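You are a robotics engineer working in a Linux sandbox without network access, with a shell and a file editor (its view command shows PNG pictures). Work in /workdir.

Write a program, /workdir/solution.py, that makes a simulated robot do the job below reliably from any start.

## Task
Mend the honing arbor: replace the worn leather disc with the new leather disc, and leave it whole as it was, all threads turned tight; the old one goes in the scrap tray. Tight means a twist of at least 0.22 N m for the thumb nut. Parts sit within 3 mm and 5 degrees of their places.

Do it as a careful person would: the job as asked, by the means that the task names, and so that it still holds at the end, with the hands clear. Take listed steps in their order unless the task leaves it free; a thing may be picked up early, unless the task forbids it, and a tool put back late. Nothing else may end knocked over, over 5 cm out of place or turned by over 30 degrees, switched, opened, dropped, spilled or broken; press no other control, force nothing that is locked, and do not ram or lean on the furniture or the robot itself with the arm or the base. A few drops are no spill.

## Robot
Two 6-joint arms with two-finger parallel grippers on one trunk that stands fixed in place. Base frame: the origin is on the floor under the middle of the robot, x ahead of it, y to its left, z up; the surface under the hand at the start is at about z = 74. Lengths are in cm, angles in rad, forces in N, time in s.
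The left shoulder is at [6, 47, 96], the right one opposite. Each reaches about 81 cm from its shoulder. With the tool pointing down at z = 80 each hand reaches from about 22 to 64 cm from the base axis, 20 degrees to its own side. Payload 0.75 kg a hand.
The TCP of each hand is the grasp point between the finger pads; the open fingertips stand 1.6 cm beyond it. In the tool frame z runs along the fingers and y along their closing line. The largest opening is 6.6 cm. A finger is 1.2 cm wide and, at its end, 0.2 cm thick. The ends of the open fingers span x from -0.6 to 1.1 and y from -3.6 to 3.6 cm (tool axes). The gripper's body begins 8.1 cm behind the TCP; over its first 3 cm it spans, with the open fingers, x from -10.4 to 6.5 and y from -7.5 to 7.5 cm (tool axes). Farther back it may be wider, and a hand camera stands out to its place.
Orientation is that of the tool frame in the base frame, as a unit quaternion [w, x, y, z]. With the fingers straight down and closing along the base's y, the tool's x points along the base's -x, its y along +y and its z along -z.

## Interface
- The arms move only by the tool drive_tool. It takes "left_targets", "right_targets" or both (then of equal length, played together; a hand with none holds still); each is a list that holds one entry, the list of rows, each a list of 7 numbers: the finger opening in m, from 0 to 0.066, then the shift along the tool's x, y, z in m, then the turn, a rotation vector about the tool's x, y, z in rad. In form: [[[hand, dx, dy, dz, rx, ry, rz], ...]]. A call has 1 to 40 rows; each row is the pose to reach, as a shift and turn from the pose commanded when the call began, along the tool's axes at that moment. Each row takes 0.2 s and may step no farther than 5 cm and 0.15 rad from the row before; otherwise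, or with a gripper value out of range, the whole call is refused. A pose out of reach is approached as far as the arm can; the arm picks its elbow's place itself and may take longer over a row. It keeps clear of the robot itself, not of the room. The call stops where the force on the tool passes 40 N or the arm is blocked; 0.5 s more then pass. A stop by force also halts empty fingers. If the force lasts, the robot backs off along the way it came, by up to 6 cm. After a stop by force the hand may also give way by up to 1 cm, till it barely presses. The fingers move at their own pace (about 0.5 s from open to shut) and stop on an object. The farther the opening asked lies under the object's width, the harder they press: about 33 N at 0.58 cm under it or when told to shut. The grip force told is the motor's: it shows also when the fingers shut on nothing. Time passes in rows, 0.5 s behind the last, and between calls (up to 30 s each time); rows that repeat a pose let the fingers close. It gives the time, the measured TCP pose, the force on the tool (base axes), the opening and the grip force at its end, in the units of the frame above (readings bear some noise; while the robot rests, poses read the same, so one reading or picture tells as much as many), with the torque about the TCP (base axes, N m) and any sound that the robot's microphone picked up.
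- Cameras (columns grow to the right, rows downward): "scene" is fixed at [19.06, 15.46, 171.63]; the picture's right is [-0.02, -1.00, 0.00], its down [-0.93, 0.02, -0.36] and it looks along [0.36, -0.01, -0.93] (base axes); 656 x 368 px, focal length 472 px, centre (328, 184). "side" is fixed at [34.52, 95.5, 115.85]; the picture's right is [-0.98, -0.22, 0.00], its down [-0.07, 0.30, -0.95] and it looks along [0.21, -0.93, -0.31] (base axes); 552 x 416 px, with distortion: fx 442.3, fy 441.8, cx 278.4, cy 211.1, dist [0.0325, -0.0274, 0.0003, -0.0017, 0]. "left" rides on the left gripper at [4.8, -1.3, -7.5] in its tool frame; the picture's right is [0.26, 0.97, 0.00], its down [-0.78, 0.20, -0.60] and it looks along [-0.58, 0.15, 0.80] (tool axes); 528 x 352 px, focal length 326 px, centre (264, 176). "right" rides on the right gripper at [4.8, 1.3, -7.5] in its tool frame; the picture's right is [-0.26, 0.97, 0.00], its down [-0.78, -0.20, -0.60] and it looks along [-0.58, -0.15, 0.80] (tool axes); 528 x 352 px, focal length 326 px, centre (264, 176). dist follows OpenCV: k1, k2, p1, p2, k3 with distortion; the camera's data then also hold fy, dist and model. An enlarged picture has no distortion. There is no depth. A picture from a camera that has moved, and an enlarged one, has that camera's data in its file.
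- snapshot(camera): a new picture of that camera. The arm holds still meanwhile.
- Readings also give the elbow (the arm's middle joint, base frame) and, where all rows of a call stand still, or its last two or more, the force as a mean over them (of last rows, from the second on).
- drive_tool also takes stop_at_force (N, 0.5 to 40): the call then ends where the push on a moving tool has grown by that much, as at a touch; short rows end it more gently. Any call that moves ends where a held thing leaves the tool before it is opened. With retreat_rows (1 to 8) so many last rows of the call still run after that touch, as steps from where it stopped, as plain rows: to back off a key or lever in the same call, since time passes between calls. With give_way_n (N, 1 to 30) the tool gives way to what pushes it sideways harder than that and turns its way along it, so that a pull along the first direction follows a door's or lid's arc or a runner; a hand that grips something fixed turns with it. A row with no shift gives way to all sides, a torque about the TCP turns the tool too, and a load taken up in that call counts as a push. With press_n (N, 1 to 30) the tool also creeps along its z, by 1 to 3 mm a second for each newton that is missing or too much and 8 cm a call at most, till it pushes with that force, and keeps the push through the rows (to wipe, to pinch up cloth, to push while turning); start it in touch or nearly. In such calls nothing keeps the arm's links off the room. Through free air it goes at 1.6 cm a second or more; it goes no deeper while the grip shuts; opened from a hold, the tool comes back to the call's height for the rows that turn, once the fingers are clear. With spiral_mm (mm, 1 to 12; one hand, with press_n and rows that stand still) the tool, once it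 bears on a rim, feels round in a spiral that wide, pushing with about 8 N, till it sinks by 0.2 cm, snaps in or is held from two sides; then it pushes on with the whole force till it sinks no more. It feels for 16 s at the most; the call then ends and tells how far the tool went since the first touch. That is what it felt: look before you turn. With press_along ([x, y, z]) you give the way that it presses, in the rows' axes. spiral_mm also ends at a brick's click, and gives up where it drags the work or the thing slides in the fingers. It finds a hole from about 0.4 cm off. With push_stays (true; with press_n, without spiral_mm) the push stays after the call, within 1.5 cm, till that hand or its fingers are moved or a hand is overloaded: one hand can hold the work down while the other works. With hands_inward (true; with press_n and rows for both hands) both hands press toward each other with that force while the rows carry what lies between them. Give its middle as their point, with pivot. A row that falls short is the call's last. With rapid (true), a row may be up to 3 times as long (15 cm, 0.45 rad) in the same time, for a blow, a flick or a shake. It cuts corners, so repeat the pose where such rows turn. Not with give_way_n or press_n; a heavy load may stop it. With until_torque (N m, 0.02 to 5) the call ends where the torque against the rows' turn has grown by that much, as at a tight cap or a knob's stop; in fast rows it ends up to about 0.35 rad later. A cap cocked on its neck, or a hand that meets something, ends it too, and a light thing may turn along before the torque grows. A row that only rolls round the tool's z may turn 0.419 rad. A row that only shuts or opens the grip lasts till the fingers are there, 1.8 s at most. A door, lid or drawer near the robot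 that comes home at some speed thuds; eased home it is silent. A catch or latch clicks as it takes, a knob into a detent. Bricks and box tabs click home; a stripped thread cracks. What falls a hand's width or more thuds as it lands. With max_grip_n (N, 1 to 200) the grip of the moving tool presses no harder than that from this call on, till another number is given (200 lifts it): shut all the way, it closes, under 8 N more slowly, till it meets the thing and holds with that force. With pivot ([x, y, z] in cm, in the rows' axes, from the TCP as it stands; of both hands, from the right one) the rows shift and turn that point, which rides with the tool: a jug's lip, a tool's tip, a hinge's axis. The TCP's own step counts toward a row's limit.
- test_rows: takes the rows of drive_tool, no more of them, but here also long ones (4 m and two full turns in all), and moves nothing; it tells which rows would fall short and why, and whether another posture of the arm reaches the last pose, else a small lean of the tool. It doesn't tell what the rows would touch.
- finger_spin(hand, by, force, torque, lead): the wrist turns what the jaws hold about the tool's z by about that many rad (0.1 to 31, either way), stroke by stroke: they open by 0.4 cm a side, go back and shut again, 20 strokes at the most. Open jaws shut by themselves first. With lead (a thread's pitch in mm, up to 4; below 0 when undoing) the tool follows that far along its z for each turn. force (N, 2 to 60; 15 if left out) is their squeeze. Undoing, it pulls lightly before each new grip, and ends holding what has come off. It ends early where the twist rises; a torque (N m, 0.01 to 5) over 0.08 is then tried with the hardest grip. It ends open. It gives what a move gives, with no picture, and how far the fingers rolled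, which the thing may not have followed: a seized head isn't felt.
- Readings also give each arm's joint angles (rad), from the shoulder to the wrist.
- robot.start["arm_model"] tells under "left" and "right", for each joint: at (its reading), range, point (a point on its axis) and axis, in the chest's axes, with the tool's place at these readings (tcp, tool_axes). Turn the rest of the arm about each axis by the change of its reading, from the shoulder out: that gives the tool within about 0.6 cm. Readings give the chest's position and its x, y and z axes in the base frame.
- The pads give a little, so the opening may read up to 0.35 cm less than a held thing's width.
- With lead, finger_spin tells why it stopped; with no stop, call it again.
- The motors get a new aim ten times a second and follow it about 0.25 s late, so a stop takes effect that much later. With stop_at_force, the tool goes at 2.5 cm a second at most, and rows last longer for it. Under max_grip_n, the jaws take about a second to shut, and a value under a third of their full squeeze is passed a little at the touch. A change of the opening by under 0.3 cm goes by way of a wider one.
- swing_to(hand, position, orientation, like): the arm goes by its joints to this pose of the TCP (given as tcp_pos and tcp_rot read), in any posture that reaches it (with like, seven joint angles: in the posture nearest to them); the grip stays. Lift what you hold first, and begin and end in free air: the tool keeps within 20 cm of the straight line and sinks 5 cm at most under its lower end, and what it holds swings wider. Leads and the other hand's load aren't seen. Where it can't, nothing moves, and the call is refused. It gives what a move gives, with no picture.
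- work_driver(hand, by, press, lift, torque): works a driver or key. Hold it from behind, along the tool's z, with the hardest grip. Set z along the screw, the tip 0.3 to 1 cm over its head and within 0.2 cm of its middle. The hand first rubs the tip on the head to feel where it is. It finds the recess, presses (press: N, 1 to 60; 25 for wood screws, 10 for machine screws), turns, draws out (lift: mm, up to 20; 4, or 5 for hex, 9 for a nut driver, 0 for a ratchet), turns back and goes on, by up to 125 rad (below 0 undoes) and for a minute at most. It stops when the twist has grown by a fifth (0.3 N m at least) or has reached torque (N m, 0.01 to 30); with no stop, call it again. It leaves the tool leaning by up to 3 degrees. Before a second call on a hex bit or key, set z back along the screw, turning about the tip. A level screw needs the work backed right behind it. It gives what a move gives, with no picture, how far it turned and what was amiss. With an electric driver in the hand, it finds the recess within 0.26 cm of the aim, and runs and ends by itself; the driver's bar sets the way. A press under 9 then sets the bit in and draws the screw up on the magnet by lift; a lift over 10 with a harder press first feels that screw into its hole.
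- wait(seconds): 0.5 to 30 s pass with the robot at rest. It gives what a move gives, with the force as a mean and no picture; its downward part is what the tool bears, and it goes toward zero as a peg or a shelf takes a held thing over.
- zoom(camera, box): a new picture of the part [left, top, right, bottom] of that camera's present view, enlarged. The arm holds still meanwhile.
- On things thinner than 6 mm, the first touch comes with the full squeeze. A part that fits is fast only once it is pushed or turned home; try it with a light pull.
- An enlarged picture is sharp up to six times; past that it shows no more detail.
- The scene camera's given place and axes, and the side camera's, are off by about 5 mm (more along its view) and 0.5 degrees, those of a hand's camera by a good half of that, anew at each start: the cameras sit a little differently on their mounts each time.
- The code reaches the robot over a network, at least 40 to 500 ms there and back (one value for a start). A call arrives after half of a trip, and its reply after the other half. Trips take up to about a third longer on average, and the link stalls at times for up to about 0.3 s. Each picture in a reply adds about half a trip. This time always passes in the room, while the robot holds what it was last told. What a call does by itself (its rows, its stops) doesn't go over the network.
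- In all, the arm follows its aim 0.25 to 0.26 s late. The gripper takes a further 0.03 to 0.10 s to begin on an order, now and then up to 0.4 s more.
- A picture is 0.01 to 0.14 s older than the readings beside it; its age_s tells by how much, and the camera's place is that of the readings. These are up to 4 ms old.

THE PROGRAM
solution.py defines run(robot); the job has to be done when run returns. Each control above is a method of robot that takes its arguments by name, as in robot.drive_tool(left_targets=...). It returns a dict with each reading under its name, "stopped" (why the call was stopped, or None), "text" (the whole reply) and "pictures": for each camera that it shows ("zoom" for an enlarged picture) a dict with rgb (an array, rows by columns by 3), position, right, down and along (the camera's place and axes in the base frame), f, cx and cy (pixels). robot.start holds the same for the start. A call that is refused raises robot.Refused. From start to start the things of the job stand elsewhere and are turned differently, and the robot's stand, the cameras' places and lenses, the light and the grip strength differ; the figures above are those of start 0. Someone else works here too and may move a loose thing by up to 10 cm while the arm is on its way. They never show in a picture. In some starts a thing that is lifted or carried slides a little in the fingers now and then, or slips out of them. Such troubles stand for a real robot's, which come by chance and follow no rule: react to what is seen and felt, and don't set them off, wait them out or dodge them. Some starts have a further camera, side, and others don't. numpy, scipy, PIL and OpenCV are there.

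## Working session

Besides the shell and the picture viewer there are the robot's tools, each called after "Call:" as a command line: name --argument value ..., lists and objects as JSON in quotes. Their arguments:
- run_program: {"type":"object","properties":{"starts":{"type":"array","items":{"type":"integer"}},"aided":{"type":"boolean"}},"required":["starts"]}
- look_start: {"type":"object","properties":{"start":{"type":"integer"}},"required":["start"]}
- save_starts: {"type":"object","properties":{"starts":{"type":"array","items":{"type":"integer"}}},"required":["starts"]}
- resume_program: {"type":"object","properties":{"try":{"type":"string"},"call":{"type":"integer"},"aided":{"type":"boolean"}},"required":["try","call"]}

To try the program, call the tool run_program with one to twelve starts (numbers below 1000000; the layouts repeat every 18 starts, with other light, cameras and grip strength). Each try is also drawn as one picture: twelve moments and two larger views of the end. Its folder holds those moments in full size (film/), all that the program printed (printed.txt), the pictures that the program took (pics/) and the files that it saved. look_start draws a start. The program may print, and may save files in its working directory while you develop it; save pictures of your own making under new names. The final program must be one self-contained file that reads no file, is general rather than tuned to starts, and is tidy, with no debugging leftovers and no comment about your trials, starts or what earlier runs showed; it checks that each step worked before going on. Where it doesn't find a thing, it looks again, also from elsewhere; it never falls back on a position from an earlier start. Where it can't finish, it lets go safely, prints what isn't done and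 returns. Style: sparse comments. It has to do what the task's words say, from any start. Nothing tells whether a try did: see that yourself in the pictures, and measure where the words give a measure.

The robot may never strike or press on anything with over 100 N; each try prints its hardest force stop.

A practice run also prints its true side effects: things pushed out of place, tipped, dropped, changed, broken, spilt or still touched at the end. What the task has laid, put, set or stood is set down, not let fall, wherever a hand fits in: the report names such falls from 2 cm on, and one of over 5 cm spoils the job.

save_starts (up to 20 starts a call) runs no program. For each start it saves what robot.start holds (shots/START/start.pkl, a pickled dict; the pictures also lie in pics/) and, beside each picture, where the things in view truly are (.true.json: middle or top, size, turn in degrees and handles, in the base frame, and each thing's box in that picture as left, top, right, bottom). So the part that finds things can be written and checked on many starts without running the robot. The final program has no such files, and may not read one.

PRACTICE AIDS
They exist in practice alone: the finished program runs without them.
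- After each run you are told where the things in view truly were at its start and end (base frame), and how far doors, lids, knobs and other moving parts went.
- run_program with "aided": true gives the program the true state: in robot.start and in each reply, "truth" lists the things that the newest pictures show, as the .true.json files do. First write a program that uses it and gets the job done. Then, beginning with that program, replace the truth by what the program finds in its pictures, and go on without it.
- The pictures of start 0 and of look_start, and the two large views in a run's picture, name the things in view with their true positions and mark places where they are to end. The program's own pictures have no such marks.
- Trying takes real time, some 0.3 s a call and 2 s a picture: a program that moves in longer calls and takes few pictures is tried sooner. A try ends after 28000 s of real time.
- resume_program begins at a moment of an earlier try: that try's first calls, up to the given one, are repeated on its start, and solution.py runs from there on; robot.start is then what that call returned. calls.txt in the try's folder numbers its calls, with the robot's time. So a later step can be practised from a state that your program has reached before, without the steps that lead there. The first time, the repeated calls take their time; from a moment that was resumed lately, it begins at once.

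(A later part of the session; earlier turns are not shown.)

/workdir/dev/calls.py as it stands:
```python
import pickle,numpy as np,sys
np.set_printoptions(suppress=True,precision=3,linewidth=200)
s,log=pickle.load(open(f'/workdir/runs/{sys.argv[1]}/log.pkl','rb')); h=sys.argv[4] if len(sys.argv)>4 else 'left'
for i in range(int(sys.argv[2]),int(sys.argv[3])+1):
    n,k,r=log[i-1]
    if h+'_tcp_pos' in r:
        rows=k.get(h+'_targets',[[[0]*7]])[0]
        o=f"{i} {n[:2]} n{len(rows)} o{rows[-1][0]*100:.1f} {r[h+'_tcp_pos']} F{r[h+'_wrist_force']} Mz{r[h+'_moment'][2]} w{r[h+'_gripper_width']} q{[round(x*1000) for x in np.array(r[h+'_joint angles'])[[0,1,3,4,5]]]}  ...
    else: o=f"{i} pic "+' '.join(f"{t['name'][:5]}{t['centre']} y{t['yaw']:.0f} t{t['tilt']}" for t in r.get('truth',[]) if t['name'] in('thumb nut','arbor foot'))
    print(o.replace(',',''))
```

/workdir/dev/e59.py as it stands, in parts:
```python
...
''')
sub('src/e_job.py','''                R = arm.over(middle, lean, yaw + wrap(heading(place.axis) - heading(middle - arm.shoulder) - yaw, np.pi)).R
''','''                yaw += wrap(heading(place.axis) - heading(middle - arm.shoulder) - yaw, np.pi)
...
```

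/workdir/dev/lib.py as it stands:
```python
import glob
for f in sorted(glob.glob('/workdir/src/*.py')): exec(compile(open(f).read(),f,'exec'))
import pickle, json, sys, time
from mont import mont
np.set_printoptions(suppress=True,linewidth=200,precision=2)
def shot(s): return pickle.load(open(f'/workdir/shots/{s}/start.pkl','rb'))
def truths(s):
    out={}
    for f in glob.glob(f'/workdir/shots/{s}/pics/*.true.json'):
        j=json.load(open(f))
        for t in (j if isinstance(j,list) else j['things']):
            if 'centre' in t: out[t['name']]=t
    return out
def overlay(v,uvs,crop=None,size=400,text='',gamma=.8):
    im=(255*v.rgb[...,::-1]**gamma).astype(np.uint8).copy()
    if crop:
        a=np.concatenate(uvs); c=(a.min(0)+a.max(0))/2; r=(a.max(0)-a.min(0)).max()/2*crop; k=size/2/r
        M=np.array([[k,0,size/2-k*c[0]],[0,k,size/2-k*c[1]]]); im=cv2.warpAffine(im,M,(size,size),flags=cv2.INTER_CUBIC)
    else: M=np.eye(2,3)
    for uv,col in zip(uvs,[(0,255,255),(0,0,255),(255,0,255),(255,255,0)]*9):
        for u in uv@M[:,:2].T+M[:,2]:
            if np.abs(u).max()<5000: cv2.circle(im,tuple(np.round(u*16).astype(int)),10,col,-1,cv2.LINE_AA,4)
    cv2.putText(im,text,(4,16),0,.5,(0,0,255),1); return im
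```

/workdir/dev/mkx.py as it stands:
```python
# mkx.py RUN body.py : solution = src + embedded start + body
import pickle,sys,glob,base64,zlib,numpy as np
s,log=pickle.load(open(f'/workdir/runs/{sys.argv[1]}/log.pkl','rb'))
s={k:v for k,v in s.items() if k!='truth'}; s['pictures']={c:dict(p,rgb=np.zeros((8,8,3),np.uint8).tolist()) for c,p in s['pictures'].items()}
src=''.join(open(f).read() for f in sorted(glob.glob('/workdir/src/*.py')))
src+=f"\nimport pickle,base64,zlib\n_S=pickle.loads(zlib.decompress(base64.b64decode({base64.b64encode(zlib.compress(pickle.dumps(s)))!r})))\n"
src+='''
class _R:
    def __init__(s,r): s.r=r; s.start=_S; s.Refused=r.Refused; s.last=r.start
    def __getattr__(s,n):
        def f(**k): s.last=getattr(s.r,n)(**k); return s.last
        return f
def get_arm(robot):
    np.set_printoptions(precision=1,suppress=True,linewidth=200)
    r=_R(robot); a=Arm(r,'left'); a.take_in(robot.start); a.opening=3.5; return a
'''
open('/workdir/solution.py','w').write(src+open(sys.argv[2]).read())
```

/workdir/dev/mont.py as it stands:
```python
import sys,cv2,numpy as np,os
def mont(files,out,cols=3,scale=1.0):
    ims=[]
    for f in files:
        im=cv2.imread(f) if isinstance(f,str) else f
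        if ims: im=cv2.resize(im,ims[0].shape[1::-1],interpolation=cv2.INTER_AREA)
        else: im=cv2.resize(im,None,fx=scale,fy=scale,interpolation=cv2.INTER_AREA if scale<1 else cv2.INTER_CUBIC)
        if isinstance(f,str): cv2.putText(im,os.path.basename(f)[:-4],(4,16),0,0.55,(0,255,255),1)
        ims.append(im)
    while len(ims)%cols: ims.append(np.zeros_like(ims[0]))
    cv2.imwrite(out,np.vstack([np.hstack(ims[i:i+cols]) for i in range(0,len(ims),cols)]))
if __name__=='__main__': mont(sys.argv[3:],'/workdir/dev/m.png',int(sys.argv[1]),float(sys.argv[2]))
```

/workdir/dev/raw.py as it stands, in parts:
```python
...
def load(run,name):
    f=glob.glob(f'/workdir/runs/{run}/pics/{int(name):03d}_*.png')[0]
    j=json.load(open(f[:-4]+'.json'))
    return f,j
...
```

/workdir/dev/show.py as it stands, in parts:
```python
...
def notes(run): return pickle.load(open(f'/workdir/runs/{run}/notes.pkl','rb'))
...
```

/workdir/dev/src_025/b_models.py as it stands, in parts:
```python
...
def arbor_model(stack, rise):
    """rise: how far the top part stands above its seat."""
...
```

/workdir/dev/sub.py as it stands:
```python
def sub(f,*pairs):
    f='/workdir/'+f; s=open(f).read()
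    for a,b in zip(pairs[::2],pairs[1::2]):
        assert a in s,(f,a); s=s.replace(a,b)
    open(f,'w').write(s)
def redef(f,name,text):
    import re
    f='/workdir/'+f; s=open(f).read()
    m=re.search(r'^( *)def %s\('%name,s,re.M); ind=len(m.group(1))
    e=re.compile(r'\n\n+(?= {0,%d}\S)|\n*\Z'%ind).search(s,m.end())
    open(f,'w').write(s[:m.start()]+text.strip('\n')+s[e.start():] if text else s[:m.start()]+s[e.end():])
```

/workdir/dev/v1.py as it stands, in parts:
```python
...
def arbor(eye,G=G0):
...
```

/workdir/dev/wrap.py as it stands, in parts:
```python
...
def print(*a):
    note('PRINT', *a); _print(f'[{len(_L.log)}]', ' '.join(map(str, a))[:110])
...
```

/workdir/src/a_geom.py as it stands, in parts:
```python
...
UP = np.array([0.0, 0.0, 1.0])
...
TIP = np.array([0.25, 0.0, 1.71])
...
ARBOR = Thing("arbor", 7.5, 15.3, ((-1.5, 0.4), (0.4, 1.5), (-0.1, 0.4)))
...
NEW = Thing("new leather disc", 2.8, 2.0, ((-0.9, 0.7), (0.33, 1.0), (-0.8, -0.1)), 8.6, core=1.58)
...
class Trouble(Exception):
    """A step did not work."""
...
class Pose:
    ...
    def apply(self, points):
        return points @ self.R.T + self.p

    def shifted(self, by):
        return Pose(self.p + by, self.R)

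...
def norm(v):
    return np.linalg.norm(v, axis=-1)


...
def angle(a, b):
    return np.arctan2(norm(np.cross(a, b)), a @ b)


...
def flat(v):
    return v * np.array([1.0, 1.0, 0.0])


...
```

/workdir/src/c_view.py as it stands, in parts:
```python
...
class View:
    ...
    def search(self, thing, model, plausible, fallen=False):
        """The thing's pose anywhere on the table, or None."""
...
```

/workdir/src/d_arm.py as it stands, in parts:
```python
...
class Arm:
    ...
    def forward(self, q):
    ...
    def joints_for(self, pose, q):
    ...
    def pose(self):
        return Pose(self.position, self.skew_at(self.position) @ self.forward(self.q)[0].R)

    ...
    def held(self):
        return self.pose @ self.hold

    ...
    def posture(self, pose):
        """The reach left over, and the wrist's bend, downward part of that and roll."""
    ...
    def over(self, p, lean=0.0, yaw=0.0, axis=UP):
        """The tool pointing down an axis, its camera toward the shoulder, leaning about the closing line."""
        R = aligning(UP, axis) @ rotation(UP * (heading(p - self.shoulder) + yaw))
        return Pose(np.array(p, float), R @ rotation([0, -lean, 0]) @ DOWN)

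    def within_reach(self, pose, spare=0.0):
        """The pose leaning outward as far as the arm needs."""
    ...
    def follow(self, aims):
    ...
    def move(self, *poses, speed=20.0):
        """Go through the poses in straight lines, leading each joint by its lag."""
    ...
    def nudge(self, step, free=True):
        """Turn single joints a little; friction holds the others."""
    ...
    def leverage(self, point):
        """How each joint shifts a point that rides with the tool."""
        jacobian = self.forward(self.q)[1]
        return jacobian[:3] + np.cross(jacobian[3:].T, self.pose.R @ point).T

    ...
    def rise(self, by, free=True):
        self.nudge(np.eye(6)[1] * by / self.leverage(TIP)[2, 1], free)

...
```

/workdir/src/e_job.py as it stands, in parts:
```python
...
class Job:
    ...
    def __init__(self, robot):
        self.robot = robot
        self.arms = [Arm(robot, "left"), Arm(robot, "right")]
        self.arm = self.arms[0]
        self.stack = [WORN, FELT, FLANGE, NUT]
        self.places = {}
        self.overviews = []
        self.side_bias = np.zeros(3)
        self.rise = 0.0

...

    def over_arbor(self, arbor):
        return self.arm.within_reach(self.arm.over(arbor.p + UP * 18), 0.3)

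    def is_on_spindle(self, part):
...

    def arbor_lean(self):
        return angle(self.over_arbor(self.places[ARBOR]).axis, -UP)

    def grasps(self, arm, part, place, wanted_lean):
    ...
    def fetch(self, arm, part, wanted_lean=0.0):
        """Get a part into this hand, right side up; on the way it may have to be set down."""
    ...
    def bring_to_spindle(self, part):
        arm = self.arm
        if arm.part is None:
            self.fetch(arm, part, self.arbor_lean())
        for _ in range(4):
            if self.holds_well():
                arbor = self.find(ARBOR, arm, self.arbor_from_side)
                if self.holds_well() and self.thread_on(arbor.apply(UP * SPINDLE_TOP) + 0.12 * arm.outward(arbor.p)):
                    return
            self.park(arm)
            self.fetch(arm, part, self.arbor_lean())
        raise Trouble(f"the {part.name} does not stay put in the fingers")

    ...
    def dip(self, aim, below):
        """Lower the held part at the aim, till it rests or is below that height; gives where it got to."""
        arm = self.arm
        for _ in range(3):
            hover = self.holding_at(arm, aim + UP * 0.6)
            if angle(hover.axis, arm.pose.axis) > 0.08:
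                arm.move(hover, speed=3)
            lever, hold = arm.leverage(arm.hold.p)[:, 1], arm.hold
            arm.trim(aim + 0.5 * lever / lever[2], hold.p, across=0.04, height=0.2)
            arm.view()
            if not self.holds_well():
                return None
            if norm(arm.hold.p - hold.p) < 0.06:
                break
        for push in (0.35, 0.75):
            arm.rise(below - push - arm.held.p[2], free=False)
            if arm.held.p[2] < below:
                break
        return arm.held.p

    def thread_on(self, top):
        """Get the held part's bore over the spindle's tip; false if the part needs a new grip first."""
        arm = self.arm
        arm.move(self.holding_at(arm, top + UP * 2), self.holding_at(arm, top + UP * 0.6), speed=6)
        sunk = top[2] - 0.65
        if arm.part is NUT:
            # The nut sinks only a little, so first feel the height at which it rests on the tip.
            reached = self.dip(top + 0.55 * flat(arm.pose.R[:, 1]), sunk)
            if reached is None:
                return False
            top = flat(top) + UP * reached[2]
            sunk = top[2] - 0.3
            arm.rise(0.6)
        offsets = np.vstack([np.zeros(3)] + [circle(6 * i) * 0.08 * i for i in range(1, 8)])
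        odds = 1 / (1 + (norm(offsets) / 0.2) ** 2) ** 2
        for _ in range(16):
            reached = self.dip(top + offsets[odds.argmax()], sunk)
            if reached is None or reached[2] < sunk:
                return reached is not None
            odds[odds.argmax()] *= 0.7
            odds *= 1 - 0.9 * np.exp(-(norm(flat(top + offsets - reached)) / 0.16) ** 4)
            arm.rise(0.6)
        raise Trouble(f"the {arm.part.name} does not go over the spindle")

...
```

```bash
cd /workdir/dev; python3 - <<'E'
from lib import *
fs=sorted(glob.glob('/workdir/runs/031_start1017/pics/*left.png'))[-12:]
m=arbor_model([NEW],0)
for f in fs:
    j=json.load(open(f[:-4]+'.json')); v=View(dict(j,rgb=cv2.imread(f)[...,::-1]))
    g=cv2.cvtColor(cv2.imread(f),cv2.COLOR_BGR2GRAY).astype(np.float32)[230:350,150:400]
    if f==fs[0]: g0=g
    print(f[-12:],j['age_s'],j['position'],np.round(cv2.phaseCorrelate(g0,g)[0],2),np.abs(g-g0).mean().round(2))
E
tail -14 ../runs/031_start1017/calls.txt | tr '\n' ';'
```

```text
265_left.png 0.02 [42.59, 7.24, 98.88] [0. 0.] 0.0
266_left.png 0.04 [42.59, 7.24, 98.88] [ 0.01 -0.  ] 0.93
267_left.png 0.027 [42.59, 7.24, 98.88] [ 0.02 -0.03] 2.4
268_left.png 0.047 [42.59, 7.24, 98.88] [ 0.03 -0.01] 0.92
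269_left.png 0.024 [42.59, 7.24, 98.88] [0.03 0.01] 3.86
270_left.png 0.035 [42.59, 7.24, 98.88] [ 0.04 -0.02] 9.94
271_left.png 0.022 [42.59, 7.24, 98.88] [ 0.04 -0.02] 2.32
272_left.png 0.042 [42.59, 7.24, 98.88] [ 0.04 -0.03] 2.27
273_left.png 0.019 [42.59, 7.24, 98.88] [ 0.02 -0.03] 9.86
274_left.png 0.049 [42.59, 7.24, 98.88] [ 0.01 -0.06] 2.92
275_left.png 0.036 [42.59, 7.24, 98.88] [ 0.02 -0.02] 12.75
276_left.png 0.047 [42.59, 7.24, 98.88] [ 0.02 -0.04] 7.52
226 391.4 s wait;227 392.5 s wait;228 392.6 s snapshot;229 392.7 s snapshot;230 392.9 s snapshot;231 393.0 s snapshot;232 393.1 s snapshot;233 393.2 s snapshot;234 393.3 s snapshot;235 393.4 s snapshot;236 393.5 s snapshot;237 393.7 s snapshot;238 393.8 s snapshot;239 393.9 s snapshot;
```

```bash
cd /workdir/dev; cat > e61.py <<'E'
from sub import *
redef('src/d_arm.py','trim','''
    def trim(self, goal, point=TIP, across=0.08, height=0.15):
        """Bring a point of the tool to the goal, by shoulder and wrist alone if it is near."""
        R = self.pose.R
        for tries in range(14):
            error = goal - self.pose.apply(point)
            allowed = np.minimum(np.array([height, across, across]) * 1.3 ** max(tries - 4, 0), 0.5)
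            wrong = np.array([abs(error[2])] + [norm(error[:2])] * 2) > allowed
            if not wrong.any():
                return
            if norm(error[:2]) > 0.6 or abs(error[2]) > 1.2:
                self.move(Pose(goal - R @ point, R), speed=3)
                continue
            joints, step = np.array([1, 3, 4])[wrong], np.zeros(6)
            step[joints] = np.linalg.lstsq(self.leverage(point)[:, joints], error, rcond=None)[0]
            self.nudge(step)
        self.astray, self.lags = True, self.LAGS.copy()
        raise Trouble(f"the {self.name} hand does not get to its place")
''')
E
python3 e61.py; ../nt 030_start335 218 400 'nudge|withdraw|search.*None|trim|move|grip|loc nut.*s (1.00|0.9)' 170 | awk '/loc arbor/{if($1==p)next; p=$1} {print}' | head -70
```

```text
[218 385s] loc nut [53.35 11.57 91.08] tilt [-2.4 1.8] s 0.93 | true [53.4, 11.6, 91.8] y103 t2
[218 385s] loc arbor [56.31 19.07 74.18] tilt [0.3 -0.5] s 0.89 | true [57.1, 18.8, 81.5] y-53 t0
[218 385s] == thread_on
[228 400s] loc nut [57.32 19.19 89.64] tilt [-0.8 0.5] s 0.92 | true [57.3, 19.2, 90.4] y102 t0
[230 404s] dip [-0.09 0.01 0.19] aim [0.37 0.42 14.9 ] hold [0.07 -0.01 2.55] | true [57.2, 19.2, 90.3] y102 t0 [57.1, 18.8, 81.5] y-53 t0
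[240 418s] loc nut [57.11 18.58 90.59] tilt [-0.9 2.1] s 0.94 | true [57.1, 18.7, 91.3] y102 t2
[241 420s] dip [-0.14 0.02 -0.33] aim [0.1 -0.06 15.09] hold [0.07 -0.01 2.56] | true [56.9, 18.8, 89.9] y102 t2 [57.1, 18.8, 81.5] y-53 t0
[244 424s] loc arbor [56.37 19.03 74.18] tilt [0.4 -0.3] s 0.68 | true [57.1, 18.8, 81.5] y-53 t0
[244 424s] on_spindle nut False 0.000
[244 424s] PRINT Trouble: the nut is not in its place
[244 424s] == put_on nut
[246 426s] loc arbor [56.41 19.02 74.18] tilt [0.4 -0.2] s 0.65 | true [57.1, 18.8, 81.5] y-53 t0
[246 426s] on_spindle nut False 0.000
[246 426s] == pick_up left nut
[246 426s] grasps 55 l(0.04 0.0)3.2 l(0.19 0.0)3.2
[248 428s] recognise nut None | true [21.3, 4.6, 74.9] y69 t180
[254 437s] search nut [21.98 4.95 75.65] tilt [0.4 -1.2] s 0.98 | true [21.3, 4.6, 74.9] y69 t180
[254 437s] grasps 21 l(-0.56 1.0)15.9 l(-0.56 1.5)16.1
[256 443s] recognise nut [21.28 4.49 75.76] tilt [2.6 1.6] s 0.89 | true [21.3, 4.6, 74.9] y69 t180
[260 450s] loc nut [21.15 4.4 75.63] tilt [-0.1 4.5] s 0.71 | true [21.3, 4.6, 74.9] y69 t180
[263 453s] loc nut [21.18 4.53 78.45] tilt [0.4 3. ] s 0.63 | true [21.3, 4.8, 77.7] y69 t179
[263 453s] loc nut [21.19 4.53 78.42] tilt [-0.3 4.4] s 0.66 | true [21.3, 4.8, 77.7] y69 t179
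[263 453s] == park left
[265 460s] loc nut [34.25 23.29 81.43] tilt [33.7 41.6] s 0.97 | true [35.1, 23.7, 81.3] y135 t111
[267 464s] loc nut [36. 29.47 81.48] tilt [27.9 45.6] s 0.93 | true [36.8, 30.0, 81.3] y144 t111
[269 468s] loc nut [32.69 17.67 81.33] tilt [40.8 34.7] s 0.97 | true [33.6, 18.0, 81.2] y126 t111
[269 468s] == set_down left
[273 475s] recognise nut [31.4 18.09 75.56] tilt [44.1 36.6] s 0.95 | true [32.4, 18.5, 75.8] y126 t90
[273 475s] == pick_up left nut
[273 475s] grasps 74 l(-0.70 0.0)5.5 l(-0.70 0.5)5.8
[275 481s] recognise nut [31.95 18.08 75.77] tilt [44. 36.6] s 0.93 | true [32.4, 18.5, 75.8] y126 t90
[277 484s] loc nut [32.02 17.88 75.97] tilt [44.2 36.4] s 0.79 | true [32.4, 18.5, 75.8] y126 t90
[280 488s] loc nut [32.14 17.9 78.89] tilt [44.2 36.3] s 0.80 | true [32.6, 18.6, 78.7] y125 t89
[280 488s] == park left
[282 494s] loc nut [35.08 24.46 79.43] tilt [4.8 6.2] s 0.81 | true [35.4, 24.2, 80.5] y105 t9
[284 498s] loc nut [33.23 18.55 79.33] tilt [4.8 3.9] s 0.87 | true [33.5, 18.3, 80.5] y97 t9
[284 498s] == set_down left
[288 505s] recognise nut [33.33 18.16 73.86] tilt [-1.8 -0.1] s 0.95 | true [33.6, 18.0, 74.9] y93 t0
[288 505s] == pick_up left nut
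[288 505s] grasps 79 l(0.04 -1.0)0.6 l(0.04 1.0)0.6
[290 513s] recognise nut [33.69 18.08 74.11] tilt [0.4 0.8] s 0.99 | true [33.6, 18.0, 74.9] y93 t0
[292 516s] loc nut [33.56 17.98 74.13] tilt [0.1 0.5] s 0.91 | true [33.6, 18.0, 74.9] y93 t0
[295 520s] loc nut [33.6 17.83 77.25] tilt [0.5 0.5] s 0.92 | true [33.7, 17.9, 78.0] y94 t0
[297 525s] loc nut [53.24 11.69 90.72] tilt [-1.9 1.8] s 0.93 | true [53.3, 11.8, 91.5] y170 t2
[297 525s] loc arbor [56.32 19.04 74.18] tilt [0.4 -0.5] s 0.91 | true [57.1, 18.8, 81.5] y-53 t0
[297 525s] == thread_on
[307 540s] loc nut [57.26 19.17 89.41] tilt [0.3 -0.1] s 0.90 | true [57.3, 19.2, 90.2] y169 t1
[309 544s] dip [0.01 0.03 -0.26] aim [0.37 0.42 14.9 ] hold [0.32 -0.01 2.38] | true [57.3, 19.2, 89.9] y169 t2 [57.1, 18.8, 81.5] y-53 t0
[319 558s] loc nut [57.14 18.61 90.11] tilt [-1.4 1.7] s 0.90 | true [57.2, 18.7, 90.9] y171 t2
[321 562s] dip [0.19 -0.1 0.01] aim [0.1 -0.06 14.64] hold [0.28 0.01 2.4 ] | true [57.2, 18.7, 89.8] y171 t3 [57.1, 18.8, 81.5] y-53 t0
[329 572s] loc nut [56.9 18.69 89.47] tilt [2.5 -0.6] s 0.93 | true [57.0, 18.7, 90.2] y171 t3
[338 585s] loc nut [56.9 18.69 89.19] tilt [3.1 -0.8] s 0.93 | true [57.0, 18.7, 90.0] y171 t4
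[340 588s] dip [-0.13 0.1 0.07] aim [0.02 -0.06 14.64] hold [0.37 0.01 2.38] | true [56.9, 18.8, 89.9] y171 t4 [57.1, 18.8, 81.5] y-53 t0
[350 602s] loc nut [57. 18.79 89.12] tilt [2.8 -1.1] s 0.95 | true [57.0, 18.8, 89.9] y171 t3
[351 604s] dip [-0.08 0.06 -0.36] aim [0.14 0.01 14.64] hold [0.36 0.01 2.38] | true [57.1, 18.8, 89.4] y171 t3 [57.1, 18.8, 81.5] y-53 t0
[354 607s] loc arbor [56.38 19.05 74.18] tilt [0.2 -0.5] s 0.95 | true [57.1, 18.8, 81.5] y-53 t0
[354 607s] on_spindle nut True 0.900
[354 607s] == tighten
[356 610s] loc arbor [56.89 18.86 74.12] tilt [0.3 -0. ] s 0.95 | true [57.1, 18.8, 81.5] y-53 t0
[367 628s] turn False 2.887 rise 0.831 twist 0.032 w 3.310
[373 642s] turn False 2.887 rise 0.693 twist 0.004 w 3.270
[377 652s] turn False 2.889 rise 0.555 twist 0.024 w 3.280
[380 662s] turn False 2.892 rise 0.417 twist 0.061 w 3.290
[386 675s] turn False 2.883 rise 0.279 twist 0.034 w 3.280
[390 686s] turn False 2.885 rise 0.141 twist 0.042 w 3.320
[393 694s] turn False 0.984 rise 0.048 twist 0.075 w 3.270
[394 697s] turn False 2.889 rise 0.002 twist 0.055 w 3.270
[397 704s] STOP drive_tool stopped in row 5 (left hand): the torque grew by the amount asked; the commanded pose is now the measured one
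[397 704s] turn True -2.258 rise 0.000 twist -0.140 w 3.280
[398 705s] turn False -2.232 rise 0.000 twist 0.159 w 3.280
```

```bash
cd /workdir/dev; cat > t64.py <<'E'
import glob,re,numpy as np,sys,pickle
import cv2
im=np.full((600,1200,3),255,np.uint8)
for run in ('030_start1017','030_start335','030_start1019','030_start357','030_start213','030_start323'):
    s,log=pickle.load(open(f'/workdir/runs/{run}/log.pkl','rb')); B={}
    for l in open(f'/workdir/runs/{run}/notes.txt'):
        m=re.search(r'\[(\d+) .*nudge \[(.*?)\] got \[(.*?)\] lags',l)
        if m:
            n=int(m.group(1)); a,g=(np.array(x.split(),float) for x in m.groups()[1:])
            h='left' if 'left_targets' in log[n-1][1] else 'right'
            if a[1] or a[2]:
                z=log[n-1][2][h+'_tcp_pos'][2]; roll=log[n-1][2][h+'_joint angles'][6]
                B.setdefault((h[0],'table' if z<82 else 'stack' if z<90.5 else 'hover','rolled' if abs(roll)>2 else ''),[]).append(g[2])
    print(run,*[f"{' '.join(k)} n{len(v)} {np.sqrt(np.mean(np.square(v))):.1f};" for k,v in sorted(B.items())])
E
python3 t64.py; python3 calls.py 030_start335 226 243 | cut -c1-120
```

```text
030_start1017 l hover  n76 12.6; l hover rolled n3 6.7; l stack  n12 10.7; l stack rolled n1 19.7; l table  n2 0.9; r table  n1 0.4;
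030_start335 l hover  n80 11.4; l stack  n15 15.0; l stack rolled n2 12.8; l table  n1 2.5;
030_start1019 l hover  n34 11.2; l hover rolled n3 6.0; l stack  n7 6.1; r table  n2 4.2;
030_start357 l hover  n43 10.4; l hover rolled n1 5.8; l stack  n9 3.4; l stack rolled n5 2.9; l table  n3 4.3; r table  n1 3.5;
030_start213 l hover  n32 7.2; l stack  n5 5.2; l stack rolled n4 3.4;
030_start323 l hover  n36 6.6; l stack  n6 6.3; l table  n1 1.0;
226 dr n4 o2.1 [57.3 19.23 92.18] F[8.9 -4.7 1.7] Mz0.02 w3.33 q[487 894 613 26 1571] r-0.0 
227 dr n4 o2.1 [57.29 19.23 92.17] F[7.7 -2.4 1.2] Mz0.0 w3.33 q[487 892 614 26 1571] r-0.0 
228 pic arbor[57.1 18.8 81.5] y-53 t0 thumb[57.3 19.2 90.4] y102 t0
229 dr n6 o2.1 [57.12 19.27 91.73] F[-9.3 5.0 -2.9] Mz0.0 w3.33 q[487 895 623 28 1571] r-0.0 
230 dr n6 o2.1 [57.19 19.22 92.0] F[-11.1 6.3 -1.4] Mz-0.03 w3.33 q[487 895 613 30 1574] r-0.0 
231 dr n5 o2.1 [57.32 19.19 92.95] F[5.4 -3.7 0.4] Mz0.0 w3.33 q[485 885 604 31 1580] r-0.0 
232 dr n7 o2.1 [56.98 18.74 91.84] F[10.1 -5.4 2.1] Mz-0.03 w3.33 q[485 892 628 58 1560] r-0.0 
233 dr n5 o2.1 [57.12 18.62 93.26] F[5.7 -2.6 1.8] Mz0.01 w3.33 q[487 878 609 58 1571] r-0.0 
234 dr n5 o2.1 [56.99 18.78 92.13] F[-2.0 0.7 -0.8] Mz0.04 w3.33 q[487 901 600 54 1583] r-0.0 
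235 dr n4 o2.1 [56.83 18.85 91.95] F[3.7 -2.1 1.1] Mz-0.05 w3.33 q[487 894 621 54 1576] r-0.0 
236 dr n5 o2.1 [57.11 18.75 92.2] F[-2.8 1.7 -2.8] Mz0.02 w3.33 q[487 887 625 52 1560] r-0.0 
237 dr n4 o2.1 [57.07 18.76 92.47] F[10.7 -6.1 1.1] Mz0.02 w3.33 q[487 876 637 54 1550] r-0.0 
238 dr n4 o2.1 [57.19 18.68 93.03] F[-5.5 3.8 -2.0] Mz0.02 w3.33 q[487 874 621 54 1559] r-0.0 
239 dr n5 o2.1 [57.07 18.69 93.11] F[-1.5 0.6 -0.9] Mz0.01 w3.33 q[487 876 618 56 1567] r-0.0 
240 pic arbor[57.1 18.8 81.5] y-53 t0 thumb[57.1 18.7 91.3] y102 t2
241 dr n7 o2.1 [56.89 18.8 91.68] F[1.7 0.0 0.5] Mz-0.04 w3.33 q[487 892 632 54 1562] r-0.0 
242 dr n2 o6.6 [56.88 18.79 91.76] F[-7.3 4.3 -3.4] Mz0.01 w6.55 q[487 892 630 54 1566] r-0.0 
243 dr n9 o6.6 [53.3 11.76 94.18] F[-7.2 5.5 -2.2] Mz-0.01 w6.55 q[632 895 545 23 1597] r0.1 
```

```bash
cd /workdir; cat > dev/y2.py <<'E'
import time
def run(robot):
    a=get_arm(robot); a.move(a.pose.shifted(UP*3),speed=4)
    p=a.pose.p
    o=[]
    for s in (0.52,0.55,0.57,0.61,0.635):
        r=robot.wait(seconds=s); o.append((r['time'],round(r['left_joint angles'][3]*1000)))
    print(o)
    def sample(tag):
        e=[]
        for i in range(8):
            a.follow([a.aim+np.eye(6)[3]*0.012*(-1)**i]); e.append((a.q-a.aim)[2]*1000)
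        print(tag,a.q[[1,2,4]].round(2).tolist(),np.round(e),round(np.std(e),1))
    sample('as is')
    p=p-UP*2.5+np.array([-8,8,0])
    for dz,lean in ((0,0),(0,.15),(0,.3),(0,-.15),(-5,0),(-10,0),(0,0)):
        a.move(a.over(p+UP*dz,lean),speed=6); sample((dz,lean))
E
python3 dev/mkx.py 030_start1017 dev/y2.py
```

```text
(no output)
```

Call:
resume_program --try "030_start1017" --call 213

```text
start 1017: the program ran to its end; ended at 456 s after 78 calls; force stops 0; side effects: hone felt is still touched; picture: runs/033_start1017/film.png
truly, at the start (base frame, cm): arbor foot middle [47.4, 4.5, 81.5], turned -60.0 degrees; reeded disc middle [47.4, 4.5, 80.1], turned -60.0 degrees; brass spacer middle [47.4, 4.5, 81.8], turned -60.0 degrees; leather disc middle [47.5, 35.6, 75.9], turned 117.0 degrees; felt disc middle [47.4, 4.5, 85.5], turned -60.0 degrees; flange middle [47.4, 4.5, 86.9], turned -60.0 degrees; thumb nut middle [47.4, 4.5, 88.4], turned -60.0 degrees; worn leather disc middle [47.4, 4.5, 83.6], turned -60.0 degrees; scrap tray top [54.4, -18.7, 74.4], turned -83.0 degrees; scrap tray middle [54.4, -18.7, 75.7], turned -83.0 degrees
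truly, at the end (base frame, cm): arbor foot middle [47.4, 4.5, 81.5], turned -60.0 degrees; reeded disc middle [47.4, 4.5, 80.1], turned -60.0 degrees; brass spacer middle [47.4, 4.5, 81.8], turned -60.0 degrees; leather disc middle [47.3, 4.5, 83.6], turned 87.0 degrees; felt disc middle [39.4, 12.8, 90.3], turned -117.0 degrees; flange middle [32.3, 33.2, 74.5], turned -46.0 degrees; thumb nut middle [36.6, 27.4, 74.9], turned 113.0 degrees; worn leather disc middle [32.3, 0.5, 75.0], turned -77.0 degrees; scrap tray top [54.4, -18.7, 74.4], turned -83.0 degrees; disc board middle [56.5, 31.0, 74.4], turned -90.0 degrees; scrap tray middle [54.4, -18.7, 75.7], turned -83.0 degrees
[(381.4, 569), (382.6, 567), (383.8, 565), (385.1, 565), (386.3, 564)]
as is [0.87, 0.55, 1.56] [13. 10. 10.  9. -4. -2. -1.  1.] 6.3
(0, 0) [0.48, 1.35, 1.31] [17. 16. 16. 14. 14. 13. 13. 11.] 1.9
(0, 0.15) [0.39, 1.52, 1.09] [3. 5. 4. 4. 5. 5. 5. 6.] 1.1
(0, 0.3) [0.31, 1.67, 0.87] [6. 6. 6. 6. 6. 7. 7. 7.] 0.6
(0, -0.15) [0.59, 1.18, 1.52] [16. 17. 17. 15. 15. 15. 15. 14.] 0.9
(-5, 0) [0.54, 1.43, 1.17] [7. 8. 8. 8. 9. 9. 9. 9.] 0.6
(-10, 0) [0.61, 1.48, 1.05] [11. 11. 10.  9.  9.  8.  8.  6.] 1.4
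(0, 0) [0.49, 1.35, 1.31] [9. 8. 8. 8. 7. 7. 7. 6.] 0.8
```

```bash
cd /workdir/dev; cat > t65.py <<'E'
import glob,re,numpy as np,sys,pickle
D=[]
for run in sorted(sum((glob.glob(f'/workdir/runs/{k}_*') for k in ('017','018','022','023','024','030')),[])):
    s,log=pickle.load(open(f'{run}/log.pkl','rb')); d=[]
    for l in open(f'{run}/notes.txt'):
        m=re.search(r'\[(\d+) .*nudge \[(.*?)\] got \[(.*?)\] lags',l)
        if m:
            n=int(m.group(1)); a,g=(np.array(x.split(),float) for x in m.groups()[1:])
            h='left' if 'left_targets' in log[n-1][1] else 'right'
            if a[1] or a[2]: d.append((log[n-1][2][h+'_joint angles'][3],g[2],log[n-1][2][h+'_joint angles'][5]))
    D+=d
D=np.array(D)
for lo in np.arange(.4,1.5,.05):
    k=(D[:,0]>=lo)&(D[:,0]<lo+.05)
    if k.any(): print(f'{lo:.2f} n{k.sum()} rms {np.sqrt((D[k,1]**2).mean()):.1f} p90 {np.percentile(abs(D[k,1]),90):.1f} max {abs(D[k,1]).max():.0f}')
from lib import *
class R: start=shot(1017)
a=Arm(R,'left'); print(a.hand_length)
for q in (.5,.55,.6,.7,.8,.9,1.): print(q,a.posture(a.forward(np.array([0,.9,q,0,1.5,0]))[0]).spare)
for xy in ((47.4,4.5),(57.1,18.8),(49.7,11.8),(52,3)):
    for sp in (.3,1.5,2,2.5):
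        p=a.within_reach(a.over(np.array([*xy,92.])),sp); print(xy,sp,round(angle(p.axis,-UP),2),a.joints_for(p,np.array([0.5,.9,.8,0,1.5,0])))
E
python3 t65.py
```

```text
0.50 n52 rms 15.4 p90 26.7 max 36
0.55 n290 rms 10.0 p90 17.0 max 28
0.60 n201 rms 8.5 p90 14.6 max 25
0.65 n102 rms 9.8 p90 14.4 max 45
0.70 n265 rms 6.0 p90 9.3 max 37
0.75 n157 rms 5.8 p90 9.9 max 25
0.80 n153 rms 4.2 p90 6.6 max 15
0.85 n40 rms 4.9 p90 9.4 max 12
0.90 n65 rms 3.4 p90 5.5 max 12
0.95 n19 rms 3.1 p90 5.0 max 9
1.00 n54 rms 1.9 p90 2.9 max 6
1.05 n84 rms 3.0 p90 4.9 max 15
1.10 n190 rms 2.5 p90 3.8 max 13
1.15 n72 rms 2.2 p90 4.2 max 7
1.20 n41 rms 2.2 p90 2.7 max 8
1.25 n115 rms 1.5 p90 2.4 max 7
1.30 n19 rms 2.8 p90 3.3 max 9
1.35 n33 rms 2.7 p90 3.8 max 8
1.40 n6 rms 3.8 p90 6.3 max 8
1.45 n37 rms 1.2 p90 1.8 max 5
19.98162656041795
0.5 -0.2550033983754574
0.55 -0.007135926480145827
0.6 0.27798006434182554
0.7 0.959221441349321
0.8 1.7870174103287653
0.9 2.759298178429539
1.0 3.8736326323004135
(47.4, 4.5) 0.3 0.11 [ 0.8   0.9   0.6  -0.    1.53 -0.  ]
(47.4, 4.5) 1.5 0.17 [ 0.8   0.82  0.77 -0.    1.39 -0.  ]
(47.4, 4.5) 2 0.2 [ 0.8   0.79  0.82 -0.    1.33 -0.  ]
(47.4, 4.5) 2.5 0.22 [ 0.8   0.76  0.87 -0.    1.28 -0.  ]
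(57.1, 18.8) 0.3 0.06 [ 0.5   0.9   0.6  -0.    1.58 -0.  ]
(57.1, 18.8) 1.5 0.12 [ 0.5   0.82  0.77 -0.    1.44 -0.  ]
(57.1, 18.8) 2 0.15 [ 0.5   0.79  0.82 -0.    1.38 -0.  ]
(57.1, 18.8) 2.5 0.17 [ 0.5   0.76  0.87 -0.    1.33 -0.  ]
(49.7, 11.8) 0.3 0.0 [ 0.68  0.83  0.74 -0.    1.58 -0.  ]
(49.7, 11.8) 1.5 0.01 [ 0.68  0.81  0.77 -0.    1.55 -0.  ]
(49.7, 11.8) 2 0.04 [ 0.68  0.78  0.82 -0.    1.5  -0.  ]
(49.7, 11.8) 2.5 0.06 [ 0.68  0.76  0.87 -0.    1.45 -0.  ]
(52, 3) 0.3 0.32 [ 0.76  0.92  0.6   0.    1.3  -0.  ]
(52, 3) 1.5 0.38 [ 0.76  0.84  0.77  0.    1.16 -0.  ]
(52, 3) 2 0.4 [ 0.76  0.81  0.82  0.    1.1  -0.  ]
(52, 3) 2.5 0.43 [ 0.76  0.79  0.87  0.    1.05 -0.  ]
```

```bash
cd /workdir/dev; cat > t66.py <<'E'
import glob,re,numpy as np
for run in sorted(sum((glob.glob(f'/workdir/runs/{k}_*') for k in ('018','022','024','030')),[])):
    on=False; o=[]
    for l in open(f'{run}/notes.txt'):
        if '== put_on' in l or '== tighten' in l: on='nut' in l or 'tighten' in l
        if on and 'thread_on' in l: o.append('|')
        m=re.search(r' dip \[(.*?)\]',l)
        if on and m: o.append(m.group(1).split()[2])
    print(run[-4:].replace('t',''),*o,end=';  ')
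E
python3 t66.py
```

```text
108 | -0.02 -0.51;  109 | 0. -0.37;  110 | -0.03 -0.58;  115 | -0.05 -0.54;  116 | -0.02 -0.55;  117;  118 | -0.18 -0.31;  119;  121 | -0.09 0.01 -0.53;  122 | 0.09 -0.59;  123 | 0.04 -0.58;  125;  111 | 0.01 -0.57;  112 | 0.02 -0.59;  113 | 0.05 -0.62;  114 | -0.06 -0.54;  116 | -0.05 -0.47;  117 | -0.12 -0.54;  119 | -0.03 -0.54;  120 | 0.01 -0.57;  124 | -0.1 -0.56;  125 | -0.06 -0.59;  137 | -0.02 -0.51;  140 | 0.02 -0.63;  211 | -0.06 -0.56;  212 | -0.07 -0.55;  217 | 0.04 -0.32;  220 | -0.01 -0.55;  221 | 0.02 -0.6;  232 | -0.05 -0.54;  234 | -0.01 -0.56;  241 | -0.05 -0.57;  242 | -0.08 -0.53;  246 | -0.06 -0.59;  251 | -0.03 -0.58;  254 | -0.11 -0.55;  1017 | 0. -0.54;  1019 | -0.06 -0.46;  213 | -0.06 -0.6;  323 | -0.11 -0.54;  335 | 0.19 -0.33 | -0.26 0.01 0.07 -0.36;  346 | 0.05 -0.58;  357 | -0.04 0.01 0.03 -0.56;  366 | -0.04 -0.52;  
```

```bash
cd /workdir/dev; cat > e62.py <<'E'
from sub import *
sub('src/e_job.py',
'''    def over_arbor(self, arbor):
        return self.arm.within_reach(self.arm.over(arbor.p + UP * 18), 0.3)
''','''    def over_arbor(self, arbor, spare=0.3):
        return self.arm.within_reach(self.arm.over(arbor.p + UP * 18), spare)
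''',
'''    def arbor_lean(self):
        return angle(self.over_arbor(self.places[ARBOR]).axis, -UP)
''','''    def arbor_lean(self, spare=0.3):
        return angle(self.over_arbor(self.places[ARBOR], spare).axis, -UP)
''',
'''        arm = self.arm
        if arm.part is None:
            self.fetch(arm, part, self.arbor_lean())
''','''        # Small moves are unsure near full stretch; leaning the hand keeps the elbow bent.
        arm, lean = self.arm, np.clip(0.22, self.arbor_lean(), self.arbor_lean(2.8))
        if arm.part is None:
            self.fetch(arm, part, lean)
''','''            self.fetch(arm, part, self.arbor_lean())
''','''            self.fetch(arm, part, lean)
''',
'''        for push in (0.35, 0.75):
            arm.rise(below - push - arm.held.p[2], free=False)
            if arm.held.p[2] < below:
                break
        return arm.held.p
''','''        reached = []
        for push in (0.35, 0.75):
            arm.rise(below - push - arm.held.p[2], free=False)
            reached.append(arm.held.p)
            if arm.held.p[2] < below:
                break
        return min(reached, key=lambda p: p[2])
''',
'''            top = flat(top) + UP * reached[2]
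            sunk = top[2] - 0.3
''','''            top = top + UP * np.clip(reached[2] - top[2], -0.12, 0.08)
            sunk = top[2] - 0.34
''')
E
python3 e62.py; cd ..; ./build.sh dev/wrap.py; python3 dev/lint.py | grep -v '^1[5-9][0-9][0-9] \|^arg\|unused'
```

```text
1478 171         s._r = robot; s.start = robot.start; s.Refused = robot.Refused; s.log = []; s.truth = {}; s.notes = []; s.t = 0; s.quiet = False; s.lines = []; s._upd(robot.start)
1486 177             r = getattr(s._r, name)(**k); s._upd(r); s.log.append((name, k, dict(r, pictures={c: {a: b for a, b in p.items() if a != 'rgb'} for c, p in r['pictures'].items()})))
1494 122     _L.lines.append(f'[{len(_L.log)} {_L.t:.0f}s] ' + ' '.join(f'{x:.3f}' if isinstance(x, float) else str(x) for x in a))
```

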